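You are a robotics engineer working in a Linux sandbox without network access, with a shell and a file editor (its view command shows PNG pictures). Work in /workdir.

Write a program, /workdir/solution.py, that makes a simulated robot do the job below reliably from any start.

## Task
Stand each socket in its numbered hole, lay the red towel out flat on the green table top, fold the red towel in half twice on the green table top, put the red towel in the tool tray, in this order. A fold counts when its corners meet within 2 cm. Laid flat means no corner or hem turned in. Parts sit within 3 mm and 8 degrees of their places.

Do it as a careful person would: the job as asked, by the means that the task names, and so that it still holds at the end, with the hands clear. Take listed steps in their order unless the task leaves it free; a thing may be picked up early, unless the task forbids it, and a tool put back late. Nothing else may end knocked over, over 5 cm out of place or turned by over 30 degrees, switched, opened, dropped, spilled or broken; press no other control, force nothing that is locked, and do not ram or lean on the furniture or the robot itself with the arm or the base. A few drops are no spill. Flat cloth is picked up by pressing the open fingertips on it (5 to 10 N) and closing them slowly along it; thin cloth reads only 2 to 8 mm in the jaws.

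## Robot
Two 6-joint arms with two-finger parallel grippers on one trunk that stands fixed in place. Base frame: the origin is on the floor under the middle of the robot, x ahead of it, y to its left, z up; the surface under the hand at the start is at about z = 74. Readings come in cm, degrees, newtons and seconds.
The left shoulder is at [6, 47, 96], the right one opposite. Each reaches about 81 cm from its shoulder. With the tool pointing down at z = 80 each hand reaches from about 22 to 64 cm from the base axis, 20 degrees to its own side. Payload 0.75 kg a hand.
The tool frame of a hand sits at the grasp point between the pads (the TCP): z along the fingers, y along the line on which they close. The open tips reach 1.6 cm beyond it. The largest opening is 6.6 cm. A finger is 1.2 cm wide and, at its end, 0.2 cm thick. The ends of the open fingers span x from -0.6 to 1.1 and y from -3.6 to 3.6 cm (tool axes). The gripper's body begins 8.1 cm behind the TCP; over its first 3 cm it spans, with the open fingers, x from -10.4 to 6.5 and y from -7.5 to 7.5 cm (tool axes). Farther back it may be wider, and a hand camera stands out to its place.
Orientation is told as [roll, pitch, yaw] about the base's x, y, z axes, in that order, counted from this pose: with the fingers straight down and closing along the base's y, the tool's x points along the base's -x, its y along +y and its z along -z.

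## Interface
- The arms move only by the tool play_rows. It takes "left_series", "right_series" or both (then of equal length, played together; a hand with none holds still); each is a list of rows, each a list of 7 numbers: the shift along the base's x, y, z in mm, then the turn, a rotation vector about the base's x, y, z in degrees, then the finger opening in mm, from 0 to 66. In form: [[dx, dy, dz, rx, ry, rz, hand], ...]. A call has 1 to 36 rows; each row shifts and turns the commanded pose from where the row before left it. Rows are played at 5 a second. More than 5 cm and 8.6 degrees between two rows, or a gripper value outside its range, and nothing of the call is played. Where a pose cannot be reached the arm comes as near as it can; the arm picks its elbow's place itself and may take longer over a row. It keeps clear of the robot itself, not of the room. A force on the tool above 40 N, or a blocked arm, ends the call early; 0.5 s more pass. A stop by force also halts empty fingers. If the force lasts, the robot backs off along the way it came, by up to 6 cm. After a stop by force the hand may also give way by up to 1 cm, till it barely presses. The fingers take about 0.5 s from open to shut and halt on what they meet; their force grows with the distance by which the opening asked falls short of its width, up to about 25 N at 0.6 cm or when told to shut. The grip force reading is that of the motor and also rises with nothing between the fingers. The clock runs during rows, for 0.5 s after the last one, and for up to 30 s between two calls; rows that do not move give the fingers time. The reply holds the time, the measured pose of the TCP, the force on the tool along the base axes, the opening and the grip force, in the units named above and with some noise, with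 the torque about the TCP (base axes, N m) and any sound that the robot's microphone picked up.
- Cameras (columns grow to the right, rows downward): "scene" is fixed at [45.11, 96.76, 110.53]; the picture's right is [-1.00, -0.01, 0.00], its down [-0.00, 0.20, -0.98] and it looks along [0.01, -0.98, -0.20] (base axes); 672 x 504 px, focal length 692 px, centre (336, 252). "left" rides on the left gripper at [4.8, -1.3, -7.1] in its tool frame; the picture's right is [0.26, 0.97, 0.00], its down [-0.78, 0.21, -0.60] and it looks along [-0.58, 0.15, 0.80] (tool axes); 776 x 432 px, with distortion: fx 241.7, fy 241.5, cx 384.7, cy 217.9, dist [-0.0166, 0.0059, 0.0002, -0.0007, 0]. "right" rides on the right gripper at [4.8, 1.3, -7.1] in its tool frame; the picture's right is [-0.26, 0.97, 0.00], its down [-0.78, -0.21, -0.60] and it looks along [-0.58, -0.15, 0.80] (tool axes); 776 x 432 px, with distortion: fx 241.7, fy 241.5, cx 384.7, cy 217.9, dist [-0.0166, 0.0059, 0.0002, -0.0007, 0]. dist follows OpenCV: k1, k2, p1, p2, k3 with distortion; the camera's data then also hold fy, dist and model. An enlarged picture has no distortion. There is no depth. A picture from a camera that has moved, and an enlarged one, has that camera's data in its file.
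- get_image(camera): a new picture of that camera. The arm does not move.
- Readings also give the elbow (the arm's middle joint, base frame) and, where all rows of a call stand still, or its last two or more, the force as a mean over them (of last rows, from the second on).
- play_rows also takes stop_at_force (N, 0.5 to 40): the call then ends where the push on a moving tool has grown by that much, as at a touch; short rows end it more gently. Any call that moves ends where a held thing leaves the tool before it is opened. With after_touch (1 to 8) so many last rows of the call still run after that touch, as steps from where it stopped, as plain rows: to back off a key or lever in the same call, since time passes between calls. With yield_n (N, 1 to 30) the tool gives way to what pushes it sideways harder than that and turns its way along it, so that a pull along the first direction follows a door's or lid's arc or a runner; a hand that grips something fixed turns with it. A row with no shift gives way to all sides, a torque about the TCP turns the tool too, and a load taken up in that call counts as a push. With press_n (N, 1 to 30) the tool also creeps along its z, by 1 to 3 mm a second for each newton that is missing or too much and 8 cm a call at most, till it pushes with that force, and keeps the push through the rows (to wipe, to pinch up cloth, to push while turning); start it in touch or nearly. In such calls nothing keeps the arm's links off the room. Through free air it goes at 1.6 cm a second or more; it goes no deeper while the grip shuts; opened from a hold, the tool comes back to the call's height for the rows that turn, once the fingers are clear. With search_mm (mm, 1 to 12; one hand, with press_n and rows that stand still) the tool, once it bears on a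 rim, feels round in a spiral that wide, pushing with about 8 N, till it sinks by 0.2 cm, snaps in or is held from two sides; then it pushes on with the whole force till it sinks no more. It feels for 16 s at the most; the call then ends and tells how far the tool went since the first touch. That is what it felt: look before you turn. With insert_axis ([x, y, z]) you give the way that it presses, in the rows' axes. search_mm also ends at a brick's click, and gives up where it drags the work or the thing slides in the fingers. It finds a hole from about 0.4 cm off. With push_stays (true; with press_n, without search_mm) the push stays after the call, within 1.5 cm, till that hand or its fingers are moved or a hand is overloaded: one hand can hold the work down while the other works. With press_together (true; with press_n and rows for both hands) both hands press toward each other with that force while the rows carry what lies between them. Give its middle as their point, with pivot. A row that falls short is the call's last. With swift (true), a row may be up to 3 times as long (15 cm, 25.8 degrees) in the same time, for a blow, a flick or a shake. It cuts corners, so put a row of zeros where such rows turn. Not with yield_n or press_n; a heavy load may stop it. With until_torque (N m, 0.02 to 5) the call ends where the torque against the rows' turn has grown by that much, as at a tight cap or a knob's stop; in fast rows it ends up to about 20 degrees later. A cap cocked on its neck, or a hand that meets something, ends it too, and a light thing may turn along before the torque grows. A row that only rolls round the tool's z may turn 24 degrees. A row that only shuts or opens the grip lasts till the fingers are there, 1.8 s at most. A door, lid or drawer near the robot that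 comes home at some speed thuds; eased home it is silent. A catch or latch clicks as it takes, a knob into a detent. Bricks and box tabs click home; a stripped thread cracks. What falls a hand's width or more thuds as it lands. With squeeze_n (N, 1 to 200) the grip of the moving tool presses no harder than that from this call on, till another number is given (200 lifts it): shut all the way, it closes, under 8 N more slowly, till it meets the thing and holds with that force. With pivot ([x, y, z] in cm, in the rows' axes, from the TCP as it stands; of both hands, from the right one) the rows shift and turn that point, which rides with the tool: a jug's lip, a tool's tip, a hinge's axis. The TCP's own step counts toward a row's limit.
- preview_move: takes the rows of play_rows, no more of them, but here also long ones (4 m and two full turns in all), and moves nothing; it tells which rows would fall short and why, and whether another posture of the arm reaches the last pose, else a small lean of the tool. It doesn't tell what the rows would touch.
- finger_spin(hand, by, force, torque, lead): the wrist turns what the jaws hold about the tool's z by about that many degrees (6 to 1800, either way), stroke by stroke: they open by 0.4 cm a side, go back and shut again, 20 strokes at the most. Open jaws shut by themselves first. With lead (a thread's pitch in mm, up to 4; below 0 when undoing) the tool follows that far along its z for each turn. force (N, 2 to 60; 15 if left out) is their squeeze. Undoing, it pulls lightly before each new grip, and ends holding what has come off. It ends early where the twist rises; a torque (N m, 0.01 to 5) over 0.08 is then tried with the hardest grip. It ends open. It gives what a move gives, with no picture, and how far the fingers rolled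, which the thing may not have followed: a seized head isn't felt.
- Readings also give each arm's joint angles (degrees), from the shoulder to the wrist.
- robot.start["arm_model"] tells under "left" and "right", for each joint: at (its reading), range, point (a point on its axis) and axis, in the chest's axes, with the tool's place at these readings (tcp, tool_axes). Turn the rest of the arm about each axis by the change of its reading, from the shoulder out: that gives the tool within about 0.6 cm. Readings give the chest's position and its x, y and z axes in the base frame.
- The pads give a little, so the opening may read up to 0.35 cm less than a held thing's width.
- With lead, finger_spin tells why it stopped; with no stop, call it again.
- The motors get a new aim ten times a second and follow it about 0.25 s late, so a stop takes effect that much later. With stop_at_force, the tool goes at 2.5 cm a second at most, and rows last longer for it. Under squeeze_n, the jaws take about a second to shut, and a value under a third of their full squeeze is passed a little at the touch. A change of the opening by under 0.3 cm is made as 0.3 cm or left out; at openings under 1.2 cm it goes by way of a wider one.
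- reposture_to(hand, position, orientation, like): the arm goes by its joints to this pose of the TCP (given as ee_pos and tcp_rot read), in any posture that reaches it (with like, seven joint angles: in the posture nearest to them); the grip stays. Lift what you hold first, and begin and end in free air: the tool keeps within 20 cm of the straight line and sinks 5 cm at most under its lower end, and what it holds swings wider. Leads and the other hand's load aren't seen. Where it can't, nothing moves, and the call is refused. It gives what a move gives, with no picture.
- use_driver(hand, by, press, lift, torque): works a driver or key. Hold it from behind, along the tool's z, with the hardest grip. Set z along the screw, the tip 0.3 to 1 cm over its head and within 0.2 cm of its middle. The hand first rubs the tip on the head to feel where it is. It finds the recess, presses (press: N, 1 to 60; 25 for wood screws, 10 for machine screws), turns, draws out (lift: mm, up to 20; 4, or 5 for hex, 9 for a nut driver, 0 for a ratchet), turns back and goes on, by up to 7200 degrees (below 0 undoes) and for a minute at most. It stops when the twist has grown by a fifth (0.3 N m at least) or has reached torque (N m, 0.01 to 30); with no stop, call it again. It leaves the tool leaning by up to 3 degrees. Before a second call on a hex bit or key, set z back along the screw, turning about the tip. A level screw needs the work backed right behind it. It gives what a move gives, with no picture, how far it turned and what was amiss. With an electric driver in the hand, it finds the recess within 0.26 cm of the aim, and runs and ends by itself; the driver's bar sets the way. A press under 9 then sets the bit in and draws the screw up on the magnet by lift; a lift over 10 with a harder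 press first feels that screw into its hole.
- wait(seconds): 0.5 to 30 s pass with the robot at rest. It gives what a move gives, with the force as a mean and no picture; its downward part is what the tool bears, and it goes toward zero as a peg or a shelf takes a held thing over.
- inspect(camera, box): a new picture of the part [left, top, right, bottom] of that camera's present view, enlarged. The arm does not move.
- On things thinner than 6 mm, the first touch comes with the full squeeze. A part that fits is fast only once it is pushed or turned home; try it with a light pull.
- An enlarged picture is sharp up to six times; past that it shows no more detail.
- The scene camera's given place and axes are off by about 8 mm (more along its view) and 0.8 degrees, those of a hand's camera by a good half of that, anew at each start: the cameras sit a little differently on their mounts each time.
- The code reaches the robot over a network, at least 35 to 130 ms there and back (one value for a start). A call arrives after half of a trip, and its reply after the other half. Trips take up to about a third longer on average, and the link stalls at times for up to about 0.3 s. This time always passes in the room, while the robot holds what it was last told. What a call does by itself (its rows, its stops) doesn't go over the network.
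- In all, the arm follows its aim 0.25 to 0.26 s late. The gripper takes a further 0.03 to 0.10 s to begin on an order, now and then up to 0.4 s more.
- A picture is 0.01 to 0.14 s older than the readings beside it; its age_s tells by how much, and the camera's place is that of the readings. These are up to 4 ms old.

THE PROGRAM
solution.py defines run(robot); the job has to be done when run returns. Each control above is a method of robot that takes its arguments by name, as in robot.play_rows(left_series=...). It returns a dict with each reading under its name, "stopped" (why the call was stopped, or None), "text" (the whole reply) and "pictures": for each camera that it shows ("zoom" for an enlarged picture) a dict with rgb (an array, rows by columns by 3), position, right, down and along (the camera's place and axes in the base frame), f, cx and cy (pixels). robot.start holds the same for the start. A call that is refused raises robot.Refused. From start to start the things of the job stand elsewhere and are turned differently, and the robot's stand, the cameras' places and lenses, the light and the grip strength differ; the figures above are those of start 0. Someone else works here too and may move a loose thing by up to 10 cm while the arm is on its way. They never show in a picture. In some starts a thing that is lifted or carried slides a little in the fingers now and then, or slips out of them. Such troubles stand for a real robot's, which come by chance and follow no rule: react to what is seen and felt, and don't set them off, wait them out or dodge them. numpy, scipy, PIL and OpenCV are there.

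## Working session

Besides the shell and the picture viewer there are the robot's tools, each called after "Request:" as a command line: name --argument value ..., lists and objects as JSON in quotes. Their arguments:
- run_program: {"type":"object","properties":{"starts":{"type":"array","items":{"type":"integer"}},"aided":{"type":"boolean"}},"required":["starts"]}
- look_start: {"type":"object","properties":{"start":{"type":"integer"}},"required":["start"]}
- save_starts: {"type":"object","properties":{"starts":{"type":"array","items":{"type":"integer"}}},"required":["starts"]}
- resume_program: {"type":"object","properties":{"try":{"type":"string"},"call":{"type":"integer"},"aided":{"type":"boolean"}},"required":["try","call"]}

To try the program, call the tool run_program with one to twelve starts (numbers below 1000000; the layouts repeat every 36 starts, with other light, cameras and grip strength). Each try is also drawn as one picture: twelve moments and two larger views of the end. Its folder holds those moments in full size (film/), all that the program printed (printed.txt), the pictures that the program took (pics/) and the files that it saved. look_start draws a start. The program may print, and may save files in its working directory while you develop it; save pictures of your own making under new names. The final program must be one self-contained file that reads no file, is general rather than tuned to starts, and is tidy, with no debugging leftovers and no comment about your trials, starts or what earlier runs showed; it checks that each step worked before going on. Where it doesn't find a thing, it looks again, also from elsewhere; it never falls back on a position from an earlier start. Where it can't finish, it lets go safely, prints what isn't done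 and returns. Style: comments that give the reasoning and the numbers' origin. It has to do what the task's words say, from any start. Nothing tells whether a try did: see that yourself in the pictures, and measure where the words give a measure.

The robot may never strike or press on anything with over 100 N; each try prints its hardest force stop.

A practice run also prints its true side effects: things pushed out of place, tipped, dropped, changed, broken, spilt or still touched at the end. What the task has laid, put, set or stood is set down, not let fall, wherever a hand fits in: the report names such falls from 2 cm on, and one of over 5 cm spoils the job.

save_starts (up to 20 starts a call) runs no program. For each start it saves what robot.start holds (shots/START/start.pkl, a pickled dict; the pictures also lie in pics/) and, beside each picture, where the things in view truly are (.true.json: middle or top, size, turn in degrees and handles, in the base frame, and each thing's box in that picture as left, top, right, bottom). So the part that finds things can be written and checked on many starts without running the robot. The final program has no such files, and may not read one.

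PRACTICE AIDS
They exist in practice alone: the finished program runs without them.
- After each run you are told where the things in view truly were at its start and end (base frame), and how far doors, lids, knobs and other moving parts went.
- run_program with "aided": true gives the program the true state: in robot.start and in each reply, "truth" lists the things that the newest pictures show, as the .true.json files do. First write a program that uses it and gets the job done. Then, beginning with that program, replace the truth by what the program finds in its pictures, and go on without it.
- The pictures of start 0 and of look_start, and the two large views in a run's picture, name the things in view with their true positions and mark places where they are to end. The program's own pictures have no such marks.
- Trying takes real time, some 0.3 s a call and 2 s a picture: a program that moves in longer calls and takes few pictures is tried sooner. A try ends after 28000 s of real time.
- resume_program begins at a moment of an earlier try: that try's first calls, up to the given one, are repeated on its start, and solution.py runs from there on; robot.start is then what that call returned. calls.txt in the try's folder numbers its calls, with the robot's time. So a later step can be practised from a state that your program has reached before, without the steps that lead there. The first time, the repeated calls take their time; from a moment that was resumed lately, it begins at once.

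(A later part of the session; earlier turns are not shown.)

```bash
cd /workdir/dev; cat p1_core.py; cat p5_main.py; cat hooks.py; cat e31.py; cat e22.py; cat rb.sh; cat build.sh
```

```text
"""Sockets into their block; then the towel: laid flat, folded twice and put in the tray.

Lengths are in cm in the base frame and angles in radians, unless a name says otherwise.
"""
import itertools

import cv2
import numpy as np
from scipy import ndimage, optimize
from scipy.spatial.transform import Rotation

TABLE = 74.0                  # height of the table top (robot description)
UP = np.array([0.0, 0.0, 1.0])
DEG = np.pi / 180
FULL_OPEN = 6.6               # largest opening of the jaws
TIP = 1.6                     # the fingertips reach this far beyond the TCP


class Trouble(Exception):
    """A step cannot be done; the message says which."""


# ---------------------------------------------------------------------------- geometry

def turn(vector):
    """Rotation matrix of a rotation vector."""
    return cv2.Rodrigues(np.asarray(vector, float))[0]


def turn_of(matrix):
    """Rotation vector of a rotation matrix."""
    return Rotation.from_matrix(matrix).as_rotvec()


def about_y(angle):
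    c, s = np.cos(angle), np.sin(angle)
    return np.array([[c, 0, s], [0, 1, 0], [-s, 0, c]])


def about_z(angle):
    c, s = np.cos(angle), np.sin(angle)
    return np.array([[c, -s, 0], [s, c, 0], [0, 0, 1]])


def hand_axes(heading, tilt=0.0):
    """Tool axes with level jaws, the fingers leaning from straight down by tilt toward heading."""
    return about_z(heading) @ about_y(np.pi - tilt)


def wrap(angle):
    return (angle + np.pi) % (2 * np.pi) - np.pi


def norm(vector):
    return np.linalg.norm(vector, axis=-1)


def unit(vector):
    return vector / np.maximum(norm(vector), 1e-9)[..., None]


def direction(angle):
    return np.array([np.cos(angle), np.sin(angle)])


def bearing(vector):
    return np.arctan2(vector[1], vector[0])


def left_of(vector):
    return np.array([-vector[1], vector[0]])


def at_height(points, z):
    """Points of the plan view (x, y), given the height z."""
    points = np.asarray(points, float)[..., :2]
    return np.concatenate([points, np.full(points.shape[:-1] + (1,), z)], -1)


def between(a, b, share):
    """The pose that lies this share of the way from pose a to pose b; a pose is (place, axes)."""
    return a[0] + share * (b[0] - a[0]), turn(share * turn_of(b[1] @ a[1].T)) @ a[1]


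# ---------------------------------------------------------------------------- arms

# Link lengths and the crank in the upper arm, from the joint points of arm_model.
UPPER_ARM, FOREARM, HAND, CRANK = 30.585, 30.0, 19.97, 11.23 * DEG
MOVING_JOINTS = [0, 1, 3, 4, 5, 6]      # the third of the seven joints that are read is a dummy
# Half the dead band of each joint: a joint that turns back stands still until its aim has moved
# by twice this. Measured by stepping the tool to and fro and comparing aim and reading.
DEAD_BAND = np.array([0.12, 0.5, 0.45, 0.05, 0.12, 0.05]) * DEG
# To lift the arm, the shoulder needs this much more for each cm that the hand is out.
LIFT_BAND = np.array([0, 0.03, 0, 0, 0, 0]) * DEG
# Corners of the hand in the tool's axes, from the robot description: the bases of the fingers,
# the bracket on its back, the camera, and the wrist.
HAND_CORNERS = np.array([[x, side * y, z] for side in (-1, 1) for x, y, z in (
    (-1.5, 7.0, -8.1), (1.5, 7.0, -8.1), (-1.5, 7.0, -11.1), (1.5, 7.0, -11.1), (-10.4, 2.5, -8.1),
    (-10.4, 2.5, -13.0), (6.5, 3.5, -7.0), (6.5, 3.5, -11.1), (4.0, 4.0, -22.0), (-4.0, 4.0, -22.0))])
# The same parts as balls of 4 cm radius, for keeping the two hands apart.
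HAND_BALLS = np.array([[0, 0, -1], [0, 3.5, -9.5], [0, -3.5, -9.5], [-7, 0, -10.5], [3, 0, -9], [0, 0, -15], [0, 0, -20]])


def hand_points(pose, opening):
    """Points that mark out the hand, on lines from its two fingertips (which come first) to its corners."""
    tips = np.array([[0, side * opening / 2, TIP] for side in (-1, 1)] * 10)
    return pose[0] + np.linspace(tips, HAND_CORNERS, 6).reshape(-1, 3) @ pose[1].T


class Arm:
    """Kinematics of one arm. Its joint readings are off by constant angles, and its camera sits
    a little off its given place; calibrate() finds both, and all poses here are true ones."""

    def __init__(self, name, start):
        model = start["arm_model"][name]
        self.name = name
        self.side = 1 if name == "left" else -1
        self.shoulder = np.array(model["point"][1]) + start["chest position"]
        self.range = np.array(model["range"])[MOVING_JOINTS] * DEG
        # The left arm counts its three rolling joints the other way round.
        self.signs = np.array([-self.side, 1, 1, -self.side, 1, -self.side])
        self.read = np.array(model["at"])[MOVING_JOINTS] * DEG * self.signs
        place, axes = self.forward(self.read)
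        picture = start["pictures"][name]
        self.given_mount = (axes.T @ (picture["position"] - place), axes.T @ picture_axes(picture))
        self.balance = colour_balance(picture["rgb"])
        self.errors = np.zeros(12)      # joint offsets, then shift and turn of the camera
        self.lead = np.zeros(6)         # how far each joint's aim is ahead of the joint
        self.asked = FULL_OPEN
        self.opening = start[name + "_opening"]
        self.squeeze = 0.0
        self.force = np.zeros(3)  # dev

    def forward(self, q):
        upper, fore = q[1] + CRANK, q[1] + q[2]
        out = UPPER_ARM * np.sin(upper) + FOREARM * np.sin(fore)
        up = UPPER_ARM * np.cos(upper) + FOREARM * np.cos(fore)
        axes = about_z(q[0]) @ about_y(fore) @ about_z(q[3]) @ about_y(q[4]) @ about_z(q[5])
        wrist = self.shoulder + [out * np.cos(q[0]), out * np.sin(q[0]), up]
        return wrist + HAND * axes[:, 2], axes

    def inverse(self, pose, near=None):
        """Joint angles with the elbow up; a pose out of reach gives a straight elbow."""
        place, axes = pose
        wrist = place - HAND * axes[:, 2] - self.shoulder
        span = norm(wrist)
        bend = np.arccos(np.clip((span ** 2 - UPPER_ARM ** 2 - FOREARM ** 2)
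                                 / (2 * UPPER_ARM * FOREARM), -1, 1))
        upper = (np.arctan2(np.hypot(wrist[0], wrist[1]), wrist[2])
                 - np.arctan2(FOREARM * np.sin(bend), UPPER_ARM + FOREARM * np.cos(bend)))
        waist = bearing(wrist)
        m = (about_z(waist) @ about_y(upper + bend)).T @ axes
        q = np.array([waist, upper - CRANK, bend + CRANK, np.arctan2(m[1, 2], m[0, 2]),
                      np.arccos(np.clip(m[2, 2], -1, 1)), np.arctan2(m[2, 1], -m[2, 0])])
        if near is None:
            return q
        # The wrist has a second, flipped posture; an arm under way stays in the nearer one.
        flipped = q * [1, 1, 1, 1, -1, 1] + [0, 0, 0, np.pi, 0, np.pi]
        return near + min(wrap(q - near), wrap(flipped - near), key=norm)

    def margin(self, pose):
        """The angle by which the joints stay inside their useful ranges at this pose. The elbow
        keeps 14 degrees off straight and the wrist 15, as small steps need large turns there."""
        q = self.inverse(pose) - self.errors[:6]
        low, high = self.range.T.copy()
        low[2], low[4] = CRANK + 14 * DEG, 15 * DEG
        low[3], high[3] = -100 * DEG, 100 * DEG
        return min((q - low).min(), (high - q).min()) - 2 * DEG

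    def pose(self):
        return self.forward(self.read + self.errors[:6])

    def tip(self):
        place, axes = self.pose()
        return place + TIP * axes[:, 2]

    def camera(self, read, errors=None):
        errors = self.errors if errors is None else errors
        place, axes = self.forward(read + errors[:6])
        shift, mount = self.given_mount
        return place + axes @ (shift + errors[6:9]), axes @ turn(errors[9:]) @ mount

    def radial(self, point):
        """The heading from the shoulder to a point."""
        return bearing(np.asarray(point)[:2] - self.shoulder[:2])

    def within_band(self, lead, joints):
        out = norm(self.forward(joints)[0][:2] - self.shoulder[:2])
        return np.clip(lead, -DEAD_BAND - LIFT_BAND * out, DEAD_BAND)

    def take(self, reply, aim=None):
        """Note a reply's readings. aim: the last row's joint angles and their lead."""
        name = self.name
        axes = Rotation.from_euler("xyz", reply[name + "_tcp_rot"], degrees=True).as_matrix()
        coarse = np.array(reply[name + "_joint angles"])[MOVING_JOINTS] * DEG * self.signs
        fine = self.inverse((np.array(reply[name + "_ee_pos"]), axes @ hand_axes(0)), coarse)
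        # The pose is read more finely than the joints, but fixes them badly near a singularity.
        read = fine if np.abs(fine - coarse).max() < 0.4 * DEG else coarse
        joints, lead = aim or (self.read, self.lead)
        # A joint that has followed its aim is at the edge of its band, wherever it came to rest.
        followed = (read - self.read) * np.sign(lead) > 0.15 * DEG
        lead = np.where(followed & (np.abs(lead) >= DEAD_BAND), lead, joints + lead - read)
        if "commanded pose is now the measured one" in (reply.get("stopped") or ""):
            lead = np.zeros(6)
        self.lead, self.read = self.within_band(lead, read), read
        self.opening, self.squeeze = reply[name + "_opening"], reply[name + "_gripper_force"]
        self.force = np.array(reply[name + "_wrist_force"])  # dev

    def rows(self, poses):
        """Rows that lead through these poses, each joint's aim led across its dead band."""
        path = [self.read]
        for pose in poses:
            path.append(self.inverse(pose, path[-1] + self.errors[:6]) - self.errors[:6])
        # A joint is worth leading across its band only where it has a tenth of a degree to go.
        moving = np.ptp(path, axis=0) > 0.1 * DEG
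        lead, rows = self.lead, []
        before = self.forward(self.read + lead)
        for joints, goal in zip(path, path[1:]):
            lead = self.within_band(lead + 20 * moving * (goal - joints), goal)
            after = self.forward(goal + lead)
            rows.append((np.r_[10 * (after[0] - before[0]), turn_of(after[1] @ before[1].T) / DEG], (goal, lead)))
            before = after
        return rows

    def steered(self, point, target, axes):
        """The pose near axes that takes a point of the hand (in the tool's axes) to target with
        the elbow still. In a short way down the elbow hardly turns, so its dead band would show in
        full as a side step; the wrist, with half the band and half the lever, stands in for it."""
        joints = self.read + self.errors[:6]

        def pose(steps):
            return self.forward(joints + np.insert(steps, 2, 0))

        def misfit(steps):
            place, turned = pose(steps)
            return np.r_[(place + turned @ point - target) / 0.01, turn_of(turned @ axes.T) / DEG]

        return pose(optimize.least_squares(misfit, np.zeros(5)).x)

    def dipped(self, pose, depth):
        """The pose that lies depth lower by a turn of the shoulder alone."""
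        return self.forward(self.inverse(pose) + [0, depth / norm(pose[0][:2] - self.shoulder[:2]), 0, 0, 0, 0])

    def by_joints(self, goal):
        """Waypoints to a pose on which every joint turns evenly, so that the wrist is never straight."""
        start = self.pose()
        poses = map(self.forward, np.linspace(self.inverse(start), self.inverse(goal), 5)[1:])
        return [(at_height(place, max(place[2], min(start[0][2], goal[0][2]))), axes) for place, axes in poses]


class Rig:
    """The robot: moves, grips and pictures, all in true poses."""

    def __init__(self, robot):
        self.robot = robot
        self.left, self.right = Arm("left", robot.start), Arm("right", robot.start)
        self.arms = (self.left, self.right)
        self.wall = -np.inf             # y of the wall at the table's right end, once it is seen
        self.front = None               # x of the table's near edge, likewise

    def wall_gap(self, pose):
        return (pose[0] + HAND_CORNERS @ pose[1].T)[:, 1].min() - self.wall

    def fits(self, arm, *poses):
        """How freely an arm takes these poses: its least margin, where a cm beyond the first to
        the wall counts like 5 degrees in a joint. Below zero it cannot take them."""
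        return min(min(arm.margin(pose), (self.wall_gap(pose) - 1) * 5 * DEG) for pose in poses)

    @staticmethod
    def hand_gap(left, right):
        a, b = (place + HAND_BALLS @ axes.T for place, axes in (left, right))
        return norm(a[:, None] - b).min() - 8

    def way(self, start, goal, height):
        """Waypoints that rise to height, cross over, keeping off the wall, and come down."""
        ends = [(at_height(place, max(place[2], height)), axes) for place, axes in (start, goal)]
        across = [between(*ends, share) for share in np.linspace(0, 1, 7)]
        across[1:-1] = [(place + [0, max(0, 1.5 - self.wall_gap((place, axes))), 0], axes) for place, axes in across[1:-1]]
        return across + [goal]

    def travel(self, arm, goal, height=84.0, **options):
        return self.go(arm, *self.way(arm.pose(), goal, height), **options)

    def play(self, rows, openings, **options):
        """Play rows ({arm: [(step, aim), ...]}) with an opening for each; True if none stopped."""
        count = len(next(iter(rows.values())))
        for first in range(0, count, 36):
            part = slice(first, first + 36)
            series = {arm.name + "_series": [[*map(float, step), 10 * float(opening)] for
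                                             (step, _), opening in zip(rows[arm][part], openings[arm][part])]
                      for arm in rows}
            reply = self.robot.play_rows(**series, **options)
            for arm in self.arms:
                arm.take(reply, rows[arm][part][-1][1] if arm in rows else None)
            for arm in rows:
                arm.asked = openings[arm][part][-1]
            if reply["stopped"]:
                return False
        return True

    def move(self, paths, speed=16.0, openings=None, rest=0, **options):
        """Move arms together along their waypoints ({arm: [pose, ...]}, equally many), at up to
        speed (cm/s), easing in and out; then stand for rest rows."""
        paths = {arm: [arm.pose()] + list(path) for arm, path in paths.items()}
        # Legs are timed by the slower hand; 30 degrees a second stays inside a row's limit.
        legs = np.max([[max(norm(b[0] - a[0]) / speed, norm(turn_of(b[1] @ a[1].T)) / (30 * DEG))
                        for a, b in zip(path, path[1:])] for path in paths.values()], axis=0)
        marks = np.r_[0, np.cumsum(legs + 1e-6)]
        count = int(np.ceil(marks[-1] * 5))
        pace = np.ones(1) if count <= 1 else np.r_[0.5, np.ones(count - 1), 0.35]
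        where = np.interp(np.cumsum(pace) / pace.sum() * marks[-1], marks, np.arange(len(marks)))
        where = np.r_[where, np.full(rest, where[-1])]
        legs = np.minimum(where.astype(int), len(marks) - 2)
        rows = {arm: arm.rows([between(path[i], path[i + 1], w - i) for i, w in zip(legs, where)])
                for arm, path in paths.items()}
< truncated lines 316-366 >
...along"]]).T)
    return u @ vt


def hsv(rgb):
    """Hue in degrees (-180 to 180, red at 0), saturation and brightness (0 to 1)."""
    smooth = cv2.GaussianBlur(rgb.astype(np.float32) / 255, (0, 0), 0.7)
    hue, saturation, value = cv2.split(cv2.cvtColor(smooth, cv2.COLOR_RGB2HSV))
    return np.where(hue > 180, hue - 360, hue), saturation, value


def colour_balance(rgb):
    """Gains that undo a camera's colour cast, by giving the table top one fixed green."""
    hue, saturation, value = hsv(rgb)
    table = (hue > 75) & (saturation > 0.2) & (value > 0.15)
    if table.mean() < 0.01:
        return np.ones(3)
    return np.array([0.70, 1.0, 0.76]) / np.median(rgb[table] / np.maximum(rgb[table][:, 1:2], 1), axis=0)


class Plan:
    """A grid over the table, onto which pictures are redrawn as if seen from straight above.
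    Rows run along x and columns along y."""

    def __init__(self, low, high, cell):
        self.low, self.cell = np.array(low, float), cell
        self.points = np.stack(np.meshgrid(np.arange(low[0], high[0], cell),
                                           np.arange(low[1], high[1], cell), indexing="ij"), -1)

    @classmethod
    def around(cls, centre, radius, cell):
        return cls(np.asarray(centre)[:2] - radius, np.asarray(centre)[:2] + radius, cell)

    def place(self, row_column):
        return self.low + self.cell * np.asarray(row_column, float)

    def sample(self, image, points):
        index = (np.asarray(points)[..., :2] - self.low) / self.cell
        return ndimage.map_coordinates(image.astype(np.float32), np.moveaxis(index, -1, 0), order=1)


class View:
    """A hand camera's picture. It keeps the joint readings, so its pose follows the calibration."""

    def __init__(self, picture, arm):
        self.arm, self.rgb, self.opening = arm, picture["rgb"], arm.opening
        self.focal = np.array([picture["f"], picture.get("fy", picture["f"])])
        self.centre = np.array([picture["cx"], picture["cy"]])
        self.dist = np.array(picture.get("dist", np.zeros(5)), float)
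        self.read = arm.read

    def pose(self):
        return self.arm.camera(self.read)

    def pixels(self, points):
        """Where points appear; those behind the camera are put far outside the picture."""
        place, axes = self.pose()
        local = (points - place) @ axes
        depth = np.maximum(local[..., 2], 1e-3)
        x, y = local[..., 0] / depth, local[..., 1] / depth
        r2 = np.minimum(x * x + y * y, 6)
        k1, k2, p1, p2, k3 = self.dist
        gain = 1 + r2 * (k1 + r2 * (k2 + r2 * k3))
        bent = np.stack([x * gain + 2 * p1 * x * y + p2 * (r2 + 2 * x * x),
                         y * gain + 2 * p2 * x * y + p1 * (r2 + 2 * y * y)], -1)
        return np.where(local[..., 2:] > 0.5, bent * self.focal + self.centre, -1e4)

    def sights(self, pixels):
        """Lines of sight through pixels, in the camera's axes, with depth 1."""
        matrix = np.array([[self.focal[0], 0, self.centre[0]], [0, self.focal[1], self.centre[1]], [0, 0, 1]])
        flat = cv2.undistortPoints(np.array(pixels, float).reshape(-1, 1, 2), matrix, self.dist)
        return at_height(flat.reshape(-1, 2), 1.0)

    def from_above(self, plan, z, image=None):
        """The picture (or an image of its size) redrawn on the level z."""
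        pixels = self.pixels(at_height(plan.points, z)).astype(np.float32)
        return cv2.remap(self.rgb if image is None else image, pixels, None, cv2.INTER_LINEAR)

    def sees(self, plan, z, slant):
        """Which points of a plan lie no farther out than slant times the camera's height over z."""
        camera = self.pose()[0]
        return norm(plan.points - camera[:2]) < slant * (camera[2] - z)

    def colours(self):
        return hsv(self.rgb * self.arm.balance)

    def green(self):
        hue, saturation, value = self.colours()
        return ((hue > 75) | (hue < -175)) & (saturation > 0.16) & (value > 0.07)

    def red(self):
        hue, saturation, value = self.colours()
        return (hue > -25) & (hue < 17) & (saturation > 0.35) & (value > 0.06)


def disc(radius):
    size = 2 * int(round(radius)) + 1
    return cv2.getStructuringElement(cv2.MORPH_ELLIPSE, (size, size))


# ---------------------------------------------------------------------------- calibration

def table_marks(view):
    """Stains of the table top in a view: their places, lines of sight and SIFT descriptors."""
    camera = view.pose()[0]
    # Beyond 2.4 times the camera's height (25 degrees above the table) the stains smear.
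    reach = min(2.4 * (camera[2] - TABLE), 50)
    plan = Plan.around(camera, reach, 0.15)
    green = view.from_above(plan, TABLE, view.green().astype(np.uint8))
    green = cv2.morphologyEx(green, cv2.MORPH_CLOSE, disc(3)) & (norm(plan.points - camera[:2]) < reach)
    green = cv2.erode(green, disc(4))
    weight = green.astype(np.float32)
    light = np.log(view.from_above(plan, TABLE)[..., 1].astype(np.float32) + 5)
    # Taking out the local mean takes out shadows and the exposure.
    light -= cv2.blur(light * weight, (35, 35)) / (cv2.blur(weight, (35, 35)) + 1e-3)
    image = np.clip(128 + 400 * light * weight, 0, 255).astype(np.uint8)
    keys, descriptors = cv2.SIFT_create(1200, contrastThreshold=0.02).detectAndCompute(image, green)
    if len(keys) < 12:
        return None
    places = plan.place([key.pt[::-1] for key in keys])
    return places, view.sights(view.pixels(at_height(places, TABLE))), descriptors


def shared_marks(a, b):
    """Lines of sight of up to 60 stains that two views both show."""
    pairs = np.array([(m.queryIdx, m.trainIdx) for m, n in cv2.BFMatcher().knnMatch(a[2], b[2], k=2)
                      if m.distance < 0.8 * n.distance]).reshape(-1, 2)
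    # 6 degrees of error in both views part a stain's two places by less than 14 cm.
    pairs = pairs[norm(a[0][pairs[:, 0]] - b[0][pairs[:, 1]]) < 14]
    if len(pairs) < 12:
        return None
    _, good = cv2.findHomography(a[0][pairs[:, 0]], b[0][pairs[:, 1]], cv2.RANSAC, 0.25)
    if good is None or good.sum() < 12:
        return None
    pairs = pairs[good.ravel() > 0]
    pairs = pairs[np.linspace(0, len(pairs) - 1, min(60, len(pairs))).astype(int)]
    return a[1][pairs[:, 0]], b[1][pairs[:, 1]]


class Calibration:
    """Finds both arms' errors: with the right ones, every stain of the table top lies at one and
    the same place in all pictures that show it."""

    # Expected sizes of the errors, from the robot description: joints, camera shift, camera turn.
    SPREAD = np.tile([3 * DEG] * 6 + [0.6] * 3 + [0.5 * DEG] * 3, 2)

    def __init__(self, rig):
        self.arms, self.views, self.marks, self.links = rig.arms, [], [], []
        self.doubt = np.diag(self.SPREAD ** 2)

    def add(self, view):
        marks = table_marks(view)
        if marks is None:
            return
        for other, known in enumerate(self.marks):
            shared = shared_marks(marks, known)
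            if shared is not None:
                self.links.append((len(self.views), other, *shared))
        self.views.append(view)
        self.marks.append(marks)

    def misfit(self, errors):
        """In pixels, how far each stain seen in one view falls from where the other view has it."""
        own = dict(zip(self.arms, errors.reshape(2, 12)))
        poses = [view.arm.camera(view.read, own[view.arm]) for view in self.views]
        misses = []
        for i, j, a, b in self.links:
            for (p, axes), (q, other_axes), here, there in ((poses[i], poses[j], a, b), (poses[j], poses[i], b, a)):
                rays = here @ axes.T
                local = (p + rays * (TABLE - p[2]) / rays[:, 2:] - q) @ other_axes
                misses.append(local[:, :2] / local[:, 2:] - there[:, :2])
        return np.concatenate(misses) * self.views[0].focal[0]

    def solve(self):
        """Gauss-Newton steps that trust large misses less and less; gives the median miss."""
        if not self.links:
            return np.inf
        errors = np.concatenate([arm.errors for arm in self.arms])
        for _ in range(10):
            miss = self.misfit(errors)
            scale = max(1.0, 2 * np.median(norm(miss)))
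            weight = np.repeat(1 / (1 + (norm(miss) / scale) ** 2), 2)
            slopes = np.array([(self.misfit(errors + step) - miss).ravel() / 1e-3
                               for step in np.diag(1e-3 * self.SPREAD)])
            normal = (slopes * weight) @ slopes.T + np.eye(24)
            step = np.linalg.solve(normal, slopes @ (weight * miss.ravel()) + errors / self.SPREAD)
            errors = errors - step * self.SPREAD
            if np.abs(step).max() < 0.01:
                break
        for arm, own in zip(self.arms, errors.reshape(2, 12)):
            arm.errors = own
        self.doubt = np.linalg.inv(normal) * np.outer(self.SPREAD, self.SPREAD)
        return np.median(norm(self.misfit(errors)))
from p4_towel import *  # dev


# ---------------------------------------------------------------------------- the whole job

STEPS = ("stand the sockets in their holes", "lay the towel out flat", "fold the towel twice", "put the towel in the tray")


def work(rig):
    """Do the job, and yield how many of its steps stand done whenever that changes.
    A fold that has gone wrong is opened again, and the towel is begun anew."""
    sockets = Sockets(rig, survey(rig))
    sockets.run()
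    note('SOCKETS DONE astray', sockets.home - sockets.block[:2])  # dev
    towel = Towel(rig, sockets.tray, sockets.block)
    towel.limit = CLOCK[0] + LIMIT  # dev
    yield 1
    for attempt in itertools.count():
        towel.look(-14)
        towel.lay_flat()
        yield 2
        if towel.fold_twice(slack=0.1 * attempt):
            yield 3
            if towel.put_away():
                yield 4
                return
        yield 1


def stand_clear(rig):
    """Set down whatever a hand still holds, open both hands and lift them away."""
    for arm in rig.arms:
        if arm.asked < HOLDS < arm.opening:
            rig.go(arm, shifted(arm.pose(), (TABLE + 1 - arm.tip()[2]) * UP), speed=2.5, stop_at_force=12)
            rig.jaws({arm: [min(arm.opening + 2, FULL_OPEN)] * 2})
    rig.move({arm: [shifted(arm.pose(), max(TABLE + 12 - arm.tip()[2], 0) * UP)] for arm in rig.arms})
    rig.move({arm: arm.by_joints(looking(arm, (36, 30 * arm.side, 102))) for arm in rig.arms},
             openings=dict.fromkeys(rig.arms, FULL_OPEN))


def run(robot):
    rig, done = Rig(robot), 0
    try:
        for done in work(rig):
            pass
        print("Done: the sockets stand in their holes, and the towel lies folded in the tray.")
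    except (Trouble, robot.Refused) as trouble:
        print("Stopped: %s. Not done: %s." % (trouble, "; ".join(STEPS[done:])))
    finally:
        stand_clear(rig)
from p1_core import *  # dev

import pickle, time, os, sys, traceback
np.set_printoptions(precision=2, suppress=True, linewidth=220)
LOG = []; T0 = time.time(); CLOCK = [0.0, 0]; TRUTH = {}
def note(*a):
    a = ['%.2f' % x if isinstance(x, (float, np.floating)) else x for x in a]
    with open('notes.txt', 'a') as f: print('[c%d t%.0f w%.0f]' % (CLOCK[1], CLOCK[0], time.time() - T0), *a, file=f)
class Recorder:
    def __init__(s, robot):
        s.robot = robot; s.start = robot.start; s.Refused = robot.Refused; s.last = robot.start
        LOG.append(('start', {}, robot.start))
        for t in robot.start.get('truth', []): TRUTH[t['name']] = t
    def __getattr__(s, name):
        def call(**k):
            r = getattr(s.robot, name)(**k); CLOCK[1] += 1
            if 't' in r: CLOCK[0] = r['t']
            if 'left_ee_pos' in r: s.last = r
            for t in r.get('truth', []): TRUTH[t['name']] = t
            q = dict(r)
            if r.get('pictures'): q['pictures'] = {c: {d: e for d, e in p.items() if d != 'rgb'} for c, p in r['pictures'].items()}
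            LOG.append((name, k, q))
            if r.get('stopped'): note('STOPPED', r['stopped'])
            for key in r:
                if 'out of reach' in key or 'sound' in key: note('KEY', key, r[key])
            return r
        return call
def tw(tag):
    t = TRUTH.get('red towel')
    if not t: return None
    if tag: note(tag, *[(k, v) if k not in ('own_corners', 'lies_open', 'top_z') else v for k, v in t.items() if k not in ('name', 'box', 'corners', 'centre')])
    return np.array(t['own_corners'])
STATE = {}
def keep(tag, thing):
    STATE[(CLOCK[1], tag)] = pickle.dumps(thing)
def dump():
    pickle.dump(LOG, open('log.pkl', 'wb')); pickle.dump(STATE, open('state.pkl', 'wb'))
def harness(job):
    def run(robot):
        try: job(Recorder(robot))
        except Exception: note(traceback.format_exc()); print(traceback.format_exc()[-600:])
        dump(); print('calls', CLOCK[1], 't', CLOCK[0], 'wall %.0f' % (time.time() - T0))
    return run
def label(place):
    c = tw(None)
    if c is None: return None
    d = np.linalg.norm(c[:, :2] - place, axis=1)
    return int(d.argmin()) if d.min() < 2.5 else None
def meet(tag):
    c = tw(None)
    if c is None: return
    z = c[:, 2]; c = c[:, :2]
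    note('MEET', tag, 'a', c[0] - c[1], c[3] - c[2], 'b', c[0] - c[3], c[1] - c[2], 'max', np.linalg.norm(c[:, None] - c, axis=-1).max(), 'z', z)
from p4_towel import *  # dev
from hooks import *  # dev

def job(robot):
    rig = resumed(robot)
    tr = rig.saved['truth']
    tray = np.array([*tr['tool tray']['centre'][:2], tr['tool tray']['yaw'] * DEG])
    block = np.array([*tr['socket block']['centre'][:2], tr['socket block']['yaw'] * DEG, 76.6, 0, 0])
    t = Towel(rig, tray, block); t.limit = 560
    t.look()
    try:
        ok = t.fold_twice(0.6); note('FOLDED', ok)
        if ok or t.outline.is_quarter(2): note('PUT', t.put_away())
    finally:
        print('\n'.join(l.split('] ', 1)[1][:150].rstrip() for l in open('notes.txt') if len(l.split()) > 3 and l.split()[3] in ('MEET', 'STOPPED', 'RIM', 'UNDER', 'TAKEN', 'LAID', 'ARC', 'STOWED', 'OUTLINE', 'FOLDED', 'PUT', 'KEY')))

run = harness(job)

LIMIT = 620
whole = run
def job(robot):
    keep('start', robot.start)
    whole(robot)
run = harness(job)
#!/bin/bash
# rb.sh eNN.py 'python line'  : resume build with an extra line
cd /workdir/dev; echo "$2" > var.py; ./build.sh p1_core.py p2_vision.py p3_sockets.py p4_towel.py hooks.py res.py var.py $1
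#!/bin/bash
# usage: build.sh parts...   (concatenates into ../solution.py, dropping lines marked "# dev")
cd /workdir/dev
keep=0; for f in "$@"; do [ "$f" = hooks.py ] && keep=1; done
python3 - $keep "$@" <<'P'
import sys,re
keep=sys.argv[1]=='1'; out=[]
for f in sys.argv[2:]:
    for l in open(f):
        if re.search(r'# dev\s*$',l) and (not keep or l.startswith('from ')): continue
        out.append(l)
s=''.join(out); s=re.sub(r'\n{4,}','\n\n\n',s)
open('/workdir/solution.py','w').write(s); compile(s,'solution.py','exec'); print(len(s.splitlines()),'lines')
P
```

```bash
cd /workdir/dev; sed -n 276,600p p4_towel.py
```

```text
    def grips_at(self, arm, place, across, width, gather=0.0, cost=0.0, least_tilt=0.0):
        """The grips that an arm can take at a place, closing along the angle across; the best come first."""
        found = []
        for side in (-1, 1):
            swing = wrap(across + side * np.pi / 2 - arm.radial(place))
            for tilt in np.arange(least_tilt, 36 * DEG, 5 * DEG) if abs(swing) < 120 * DEG else ():
                grip = Grip(arm, place, arm.radial(place) + swing, tilt, width, gather * direction(across),
                            cost + 0.5 * tilt + 0.2 * abs(swing))
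                if grip.margin() > 0 and self.unobstructed(grip):
                    found.append(grip)
                    break
        return sorted(found, key=lambda grip: grip.cost)

    def corner_grips(self, arm, tip, least_tilt=0.0):
        """Grips with the outer finger just inside a corner, best closing along its diagonal: a ridge
        along a hem would tuck the whole hem in."""
        found = []
        for off in np.arange(-45, 46, 15) * DEG:
            across = bearing(tip.inward) + off
            place = tip.place + 1.7 * tip.inward + CORNER_PINCH / 2 * direction(across)
            found += self.grips_at(arm, place, across, CORNER_PINCH, CORNER_PINCH / 2, cost=2 * abs(off), least_tilt=least_tilt)
        return sorted(found, key=lambda grip: grip.cost)

    def edge_grips(self, arm, edge, normal):
        """The best grip, if any, whose outer finger starts on the table 0.7 off an edge and goes in by 4.7.
        It rides over the lower layers' edges and catches the upper one."""
        return self.grips_at(arm, edge - 1.7 * normal, bearing(-normal), 4.8, 2.3)[:1]

    def pair(self, choices, end):
        """The best two grips that the hands can take together, carry side by side and undo at x = end,
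        keeping apart. choices(arm, least_tilt) gives a hand's grips; tilting parts the hands' backs."""
        rig = self.rig
        pairs = [two for tilt in (0, 20 * DEG, 30 * DEG) for two in itertools.product(*[choices(arm, tilt) for arm in rig.arms])]
        for a, b in sorted(pairs, key=lambda two: two[0].cost + two[1].cost):
            line = a.place + a.gather - b.place - b.gather
            spin, half = wrap(np.pi / 2 - bearing(line)), max(norm(line) - 1, 16) / 2
            side_by_side = [(grip.turned(spin), MIDDLE + grip.arm.side * half) for grip in (a, b)]

            def key_poses():
                yield [grip.pose(0, 1) for grip in (a, b)]
                yield from zip(*[grip.arm.by_joints(grip.pose(6)) for grip in (a, b)])
                for x, height in ((rig.front - 3, 20), (45, 20), (65, 25), (end, 3)):
                    yield [grip.holding_at((x, y), height) for grip, y in side_by_side]
                yield [grip.undoing(np.array([end, y])).pose(0) for grip, y in side_by_side]

            if (all(-150 * DEG < grip.arm.side * grip.heading < 70 * DEG for grip, _ in side_by_side)
                    and all(rig.hand_gap(*two) > HAND_GAP for two in key_poses())):
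                return [a, b]
        return None

    # ------------------------------------------------------------ taking hold and letting go

    def holding(self, grips):
        return all(grip.arm.opening > HOLDS for grip in grips)

    def hover(self, grips, outline):
        """Bring the open hands over their grips; True if the towel still lies as it did."""
        rig, arms = self.rig, [grip.arm for grip in grips]
        ways = {arm: arm.by_joints(looking(arm, (36, 32 * arm.side, 100))) for arm in rig.arms}
        ways.update({grip.arm: grip.arm.by_joints(grip.holding_at(grip.place, 9)) for grip in grips})
        rig.move(ways, speed=20, openings={grip.arm: grip.width for grip in grips}, rest=1)
        there = all(norm(grip.arm.tip()[:2] - grip.place) < 2.5 for grip in grips)
        moved = any(outline.has_moved(rig.look(arm)) for arm in arms)
        if moved or not there: note('HOVER', there, moved)  # dev
        return there and not moved

    def press_down(self, grips, force):
        """Press the fingertips on the table; gives how far each hand is held back. The shoulder is a
        spring, of 19000 / reach^2 N for each cm. It alone is aimed lower, so the jaws stay level."""
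        depths = {grip.arm: force * norm(grip.place - grip.arm.shoulder[:2]) ** 2 / 19000 for grip in grips}
        self.rig.move({grip.arm: [grip.arm.dipped(grip.pose(0.2 + 0.8 * np.sin(grip.tilt)), depths[grip.arm])] for grip in grips},
                      speed=3, rest=1)
        return depths

    def ease_off(self, depths, height):
        """Take the pressure off, and rise by height."""
        self.rig.move({arm: [shifted(arm.dipped(arm.pose(), -depth), height * UP)] for arm, depth in depths.items()}, speed=5)

    def slide_jaws(self, grips, openings):
        """Take the jaws through openings, while the hands go their gathering way in step with them."""
        shares = np.abs(np.subtract(openings, grips[0].arm.asked)) / grips[0].width
        self.rig.play({grip.arm: grip.arm.rows([shifted(grip.arm.pose(), at_height(share * grip.gather, 0)) for share in shares])
                       for grip in grips}, {grip.arm: openings for grip in grips})

    def pinch(self, grips, force):
        """Press the open fingertips on the cloth and close them along it; True if all hold."""
        rig = self.rig
        rig.move({grip.arm: [grip.pose(3)] for grip in grips}, speed=8)
        rig.move({grip.arm: [grip.pose(1.2)] for grip in grips}, speed=5)
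        depths = self.press_down(grips, force)
        for grip in grips:  # dev
            grip.log = dict(arm=grip.arm.name, call=CLOCK[1], tilt=round(grip.tilt / DEG), short=depths[grip.arm], off=grip.arm.tip() - at_height(grip.place, TABLE), heading=grip.heading, place=grip.place, before=tw(None), press=force, gather=grip.gather)  # dev
        self.slide_jaws(grips, [*np.linspace(grips[0].width, 1.4, 7)[1:], 0.0, 0.0])
        for grip in grips: grip.log.update(shut=grip.arm.opening, shuttip=grip.arm.tip(), shutc=tw(None))  # dev
        self.ease_off(depths, 0.3)
        for grip in grips: grip.log.update(tries=[(grip.arm.opening, grip.arm.squeeze)], eased=grip.arm.tip())  # dev
        # Jaws that the table's friction has halted keep a weak squeeze until they are told to shut anew.
        for slack in (0.1, 0.4, 0.4):
            weak = [grip.arm for grip in grips if grip.arm.squeeze < FIRM and self.holding([grip])]
            if weak:
                rig.jaws({arm: [max(arm.opening + slack, 0.35), 0.0, 0.0] for arm in weak})
                for grip in grips: grip.arm in weak and grip.log['tries'].append((grip.arm.opening, grip.arm.squeeze))  # dev
        for grip in grips: grip.log.update(lifted=grip.arm.opening, corners=tw(None))  # dev
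        note('pinch', *[(g.log['arm'], int(g.heading / DEG), g.log['tilt'], g.log['shut'], g.log['lifted'], g.arm.squeeze) for g in grips], force, *[g.log['tries'] for g in grips]); tw('pinched')  # dev
        for grip in grips: keep('grip' + grip.arm.name, grip.log)  # dev
        return self.holding(grips)

    def unpinch(self, grips):
        """Undo the pinches: press on the table and open the jaws along it, which draws each ridge flat."""
        grips = [grip.undoing(grip.arm.tip()[:2]) for grip in grips]
        self.rig.move({grip.arm: [grip.pose(0.8)] for grip in grips}, speed=5)
        depths = self.press_down(grips, 4.0)
        tw('pressed')  # dev
        self.slide_jaws(grips, [*np.linspace(1.0, grips[0].width, 6), grips[0].width])
        tw('opened')  # dev
        self.ease_off(depths, 4)
        self.lift_off(grips)

    def let_go(self, grips):
        """Open the jaws where they are: a fold's ridge is to stay."""
        self.rig.jaws({grip.arm: [2.0, 4.0] for grip in grips})
        self.rig.move({grip.arm: [shifted(grip.arm.pose(), 4 * UP)] for grip in grips}, speed=5)
        self.lift_off(grips)

    def lift_off(self, grips):
        tw('left')  # dev
        self.rig.move({grip.arm: [grip.holding_at(grip.arm.tip(), 12)] for grip in grips}, speed=15)

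    def give_up(self, grips):
        """Lower whatever the hands still hold to the table, well inside its edge, and let go."""
        rig, held = self.rig, [grip for grip in grips if self.holding([grip])]
        low = max(grip.arm.tip()[2] for grip in grips) < TABLE + 8
        if len(held) == 1 and not low:
            return self.trail(held[0])
        if held and not low:
            self.carry(held, [[grip.holding_at((np.clip(grip.arm.tip()[0], rig.front + 14, 54), grip.arm.tip()[1]), height)
                               for height in (8, 2.5)] for grip in held], speed=10)
        if held:
            self.unpinch(held)
        self.lift_off(grips)

    # ------------------------------------------------------------ carrying and laying

    def carry(self, grips, ways, **options):
        """Take the grips along their ways ([pose, ...] for each); True if the towel came along."""
        return self.rig.move({grip.arm: way for grip, way in zip(grips, ways)}, **options) and self.holding(grips)

    def lay(self, grips, ends, toward, stops):
        """Take the grips through stops, each a way short of their ends and a height."""
        def through(stops, **options):
            return self.carry(grips, [[grip.holding_at(end - short * toward, height) for short, height in stops]
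                                      for grip, end in zip(grips, ends)], **options)

        # The hands' lean changes along the way, so it is worked out anew for every 5 cm.
        way = np.concatenate([np.linspace(a, b, 2 + int(norm(np.subtract(b, a)) / 5))[1:] for a, b in zip(stops, stops[1:-1])])
        held = through(stops[:1], speed=12, rest=3)
        tw('hanging')  # dev
        held = held and through(way, speed=9) and through(stops[-1:], speed=4)
        tw('down')  # dev
        return held

    def drag_over_edge(self, grips, ends, hanging, height):
        """Let the cloth hang down past the table's near edge and drag it up over that edge: its hem
        never has to land on end, and what still hangs keeps the rest taut."""
        run = np.mean(ends, 0)[0] - self.rig.front + 3.5
        return self.lay(grips, ends, np.array([1, 0]),
                        [(run, hanging + 2.5), (run, hanging - 5), (run - 5, hanging - 6), (2, height + 1.2), (0, height)])

    def touch_down(self, grips, ends, toward, hanging, run, height):
        """Land the hem at a flat angle, so that it trails, and lay the rest behind the hands. Where the
        run is shorter than the cloth, a step back half way takes up the rest in a soft pleat."""
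        pleat = max(hanging + 4 - run, 0) / 2
        half = (run - 7 - pleat) / 2
        return self.lay(grips, ends, toward,
                        [(run, hanging + 2), (run - 7, hanging - 2.5), (half, (hanging + pleat) / 2),
                         (half + pleat, (hanging - pleat) / 2), (2, height + 1.2), (0, height)])

    def trail(self, grip):
        """Let the towel hang from one hand and draw it out across the table, so that its corners part."""
        arm, other = grip.arm, next(arm for arm in self.rig.arms if arm is not grip.arm)
        note('TRAIL', arm.name)  # dev
        self.rig.go(other, *other.by_joints(looking(other, (36, 38 * other.side, 104))), speed=20, opening=FULL_OPEN)
        grip = grip.turned(wrap(-0.25 * np.pi * arm.side - grip.heading))
        self.carry([grip], [[grip.holding_at(arm.tip(), 30)]], speed=14)
        if self.lay([grip], [np.array([43, MIDDLE + 22 * arm.side])], np.array([0, arm.side]), [(30, 32), (2, 4), (0, 2.5)]):
            self.unpinch([grip])
        else:
            self.let_go([grip])

    def stretch(self, grips):
        """Part the hands until the cloth between them holds them back, then slacken it; gives their distance.
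        Free arms keep step within 0.2; a lag of 0.8 is about 3 N."""
        rig, lag, width = self.rig, 0, 0

        def part(by):
            before = norm(rig.left.tip() - rig.right.tip())
            rig.move({arm: [shifted(arm.pose(), [0, arm.side * by / 2, 0])] for arm in rig.arms}, speed=4, rest=1)
            return before, norm(rig.left.tip() - rig.right.tip())

        while lag < 0.8 and width < 46 and self.holding(grips):
            before, width = part(2.0)
            lag = max(lag + 1.9 - (width - before), 0)
        return part(-lag - 1.0)[1]


# ---------------------------------------------------------------------------- the towel

class Towel(Hands):
    """Lays the towel flat, folds it twice and puts it in the tray."""

    def __init__(self, rig, tray, block):
        super().__init__(rig, tray, block)
        self.outline = None
        self.missed = np.zeros((0, 2))      # tips at which a pinch has failed since the towel last moved
        self.drags = 0                      # one-handed drags in a row
        self.turned = 0.0                   # by how much the spreadings have turned the towel
        self.uses = np.zeros(4)             # how much each hem has been held of late
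        self.peels = 0                      # tries at opening a folded towel
        self.rounds = 0                     # moves of the towel in all

    def views(self, near, apart):
        """Views from four places either side of y = near, which between them leave nothing hidden by the fingers."""
        rig, views = self.rig, []
        for x, y, roll in ((43, apart, 30), (38, apart - 1, -30)):
            poses = {arm: reaching_look(arm, (x, near + arm.side * y, 105), arm.side * roll) for arm in rig.arms}
            for arm in rig.arms:
                rig.unwind(arm, poses[arm])
            rig.move({arm: arm.by_joints(poses[arm]) for arm in rig.arms}, speed=20, rest=2,
                     openings=dict.fromkeys(rig.arms, FULL_OPEN))
            views += [rig.look(arm) for arm in rig.arms]
        return views

    def look(self, near=MIDDLE):
        """See the towel. If it is not where it was expected (y = near), look again where it is, or to both sides."""
        sides = [-22, 20, MIDDLE]
        for _ in range(5):
            try:
                self.outline = Outline(self.views(near, 16))
            except Trouble:
                if not sides:
                    raise
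                near = sides.pop(0)
                continue
            o = self.outline; keep('outline', (o.line, 4)); note('OUTLINE area', int(o.area), 'middle', o.middle, o.depths, o.widths, o.dent, 0 if o.is_flat() else 1 if o.is_strip() else 2 if o.is_quarter() else None); tw('seen')  # dev
            if abs(np.clip(self.outline.middle[1], -22, 20) - near) < 13:
                return
            near = np.clip(self.outline.middle[1], -22, 20)

    def look_at_rim(self):
        """See the towel where it is folded, between the table's middle and the tray."""
        try:
            self.outline = Outline(self.views(-9, 21), Rim(self.tray).draped())
        except Trouble:
            self.look()
        o = self.outline; keep('outline', (o.line, 4)); note('OUTLINE area', int(o.area), 'middle', o.middle, o.depths, o.widths, o.dent, 0 if o.is_flat() else 1 if o.is_strip() else 2 if o.is_quarter() else None, 'over', Rim(self.tray).own(o.corners[1]).ravel()); tw('seen')  # dev

    # ------------------------------------------------------------ laying out

    def hem(self, a, b):
        """Which of the towel's four hems two tips would be the ends of, told by the way they face."""
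        across = left_of(a.place - b.place)
        return round((bearing(across * np.sign(across @ (a.inward + b.inward))) - self.turned) / (np.pi / 2)) % 4

    def promise(self, a, b):
        """A hem's promise, less for tips that were missed, and for a hem that has been held of late:
        what one way of laying has left turned in, only another way brings out."""
        misses = sum((norm(self.missed - tip.place) < 4).sum() for tip in (a, b))
        return self.outline.promise(a, b) - 0.8 * misses - 2.5 * self.uses[self.hem(a, b)]

    def far_end(self, hanging):
        """The x at which hands that lay outward end: the hem then lies on the table, if they reach so far."""
        return min(self.rig.front + 3 + hanging, 59)

    def spreading_grips(self, a, b):
        """Grips for two tips, and whether the towel is then laid outward: it keeps the same side up,
        as turning it over would turn the held hem back."""
        for left, right in sorted([(a, b), (b, a)], key=lambda two: two[1].place[1] - two[0].place[1]):
            outward = (left.inward + right.inward) @ left_of(left.place - right.place) > 0
            grips = unit(left.place - right.place)[1] > -0.4 and self.pair(
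                lambda arm, tilt: self.corner_grips(arm, left if arm is self.rig.left else right, tilt),
                self.far_end(28) if outward else self.rig.front + 9)
            if grips:
                return grips, outward
        return None

    def spread(self, grips, outward, hem):
        """Lift the towel by two pinches, stretch it between them and lay it down."""
        rig = self.rig
        line, centre = (rig.left.tip() - rig.right.tip())[:2], (rig.left.tip() + rig.right.tip())[:2] / 2
        spin, width = wrap(np.pi / 2 - bearing(line)), max(norm(line) - 1.0, 16)

        def rising(grip, share):
            half = (norm(line) + share * (width - norm(line))) / 2 * direction(bearing(line) + share * spin)
            place = centre + share * ((42 if outward else 50, MIDDLE) - centre) + grip.arm.side * half
            return grip.holding_at(place, 4 + 22 * np.sqrt(share), share * spin)

        note('spread', outward, int(spin / DEG), *[int((g.heading + spin) / DEG) for g in grips])  # dev
        if not self.carry(grips, [[rising(grip, share) for share in (0, 0.1, 0.4, 0.7, 1)] for grip in grips], speed=12):
            return self.give_up(grips)
        grips = [grip.turned(spin) for grip in grips]
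        width = self.stretch(grips)
        inset = 1.2 + 2 * np.mean([np.abs(grip.gather) for grip in grips], axis=0)
        long_hem = width + 2 * inset[1] > FLAT.mean()
        note('eased', width, width + 2 * inset[1], rig.left.opening, rig.right.opening); tw('taut')  # dev
        hanging = FLAT[0 if long_hem else 1] - inset[0]
        end = self.far_end(hanging) if outward else rig.front + 4 + inset[0]
        ends = [np.array([end, MIDDLE + grip.arm.side * width / 2]) for grip in grips]
        if not self.holding(grips):
            laid = False
        elif outward and long_hem:
            laid = self.drag_over_edge(grips, ends, hanging, 2.5)
        else:
            laid = self.touch_down(grips, ends, np.array([1 if outward else -1, 0]), hanging,
                                   end - rig.front if outward else 70 - 0.4 * max(hanging - 26, 0) - end, 2.5)
        if not laid:
            return self.give_up(grips)
        self.uses = 0.6 * self.uses + np.eye(4)[hem]
        self.turned = np.pi * outward - hem * np.pi / 2
        self.unpinch(grips)

    def drag(self, grip, shift):
        """Drag the towel over the table by one pinch."""
        out = grip.place + shift - grip.arm.shoulder[:2]
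        end = grip.arm.shoulder[:2] + unit(out) * min(norm(out), 63)
```

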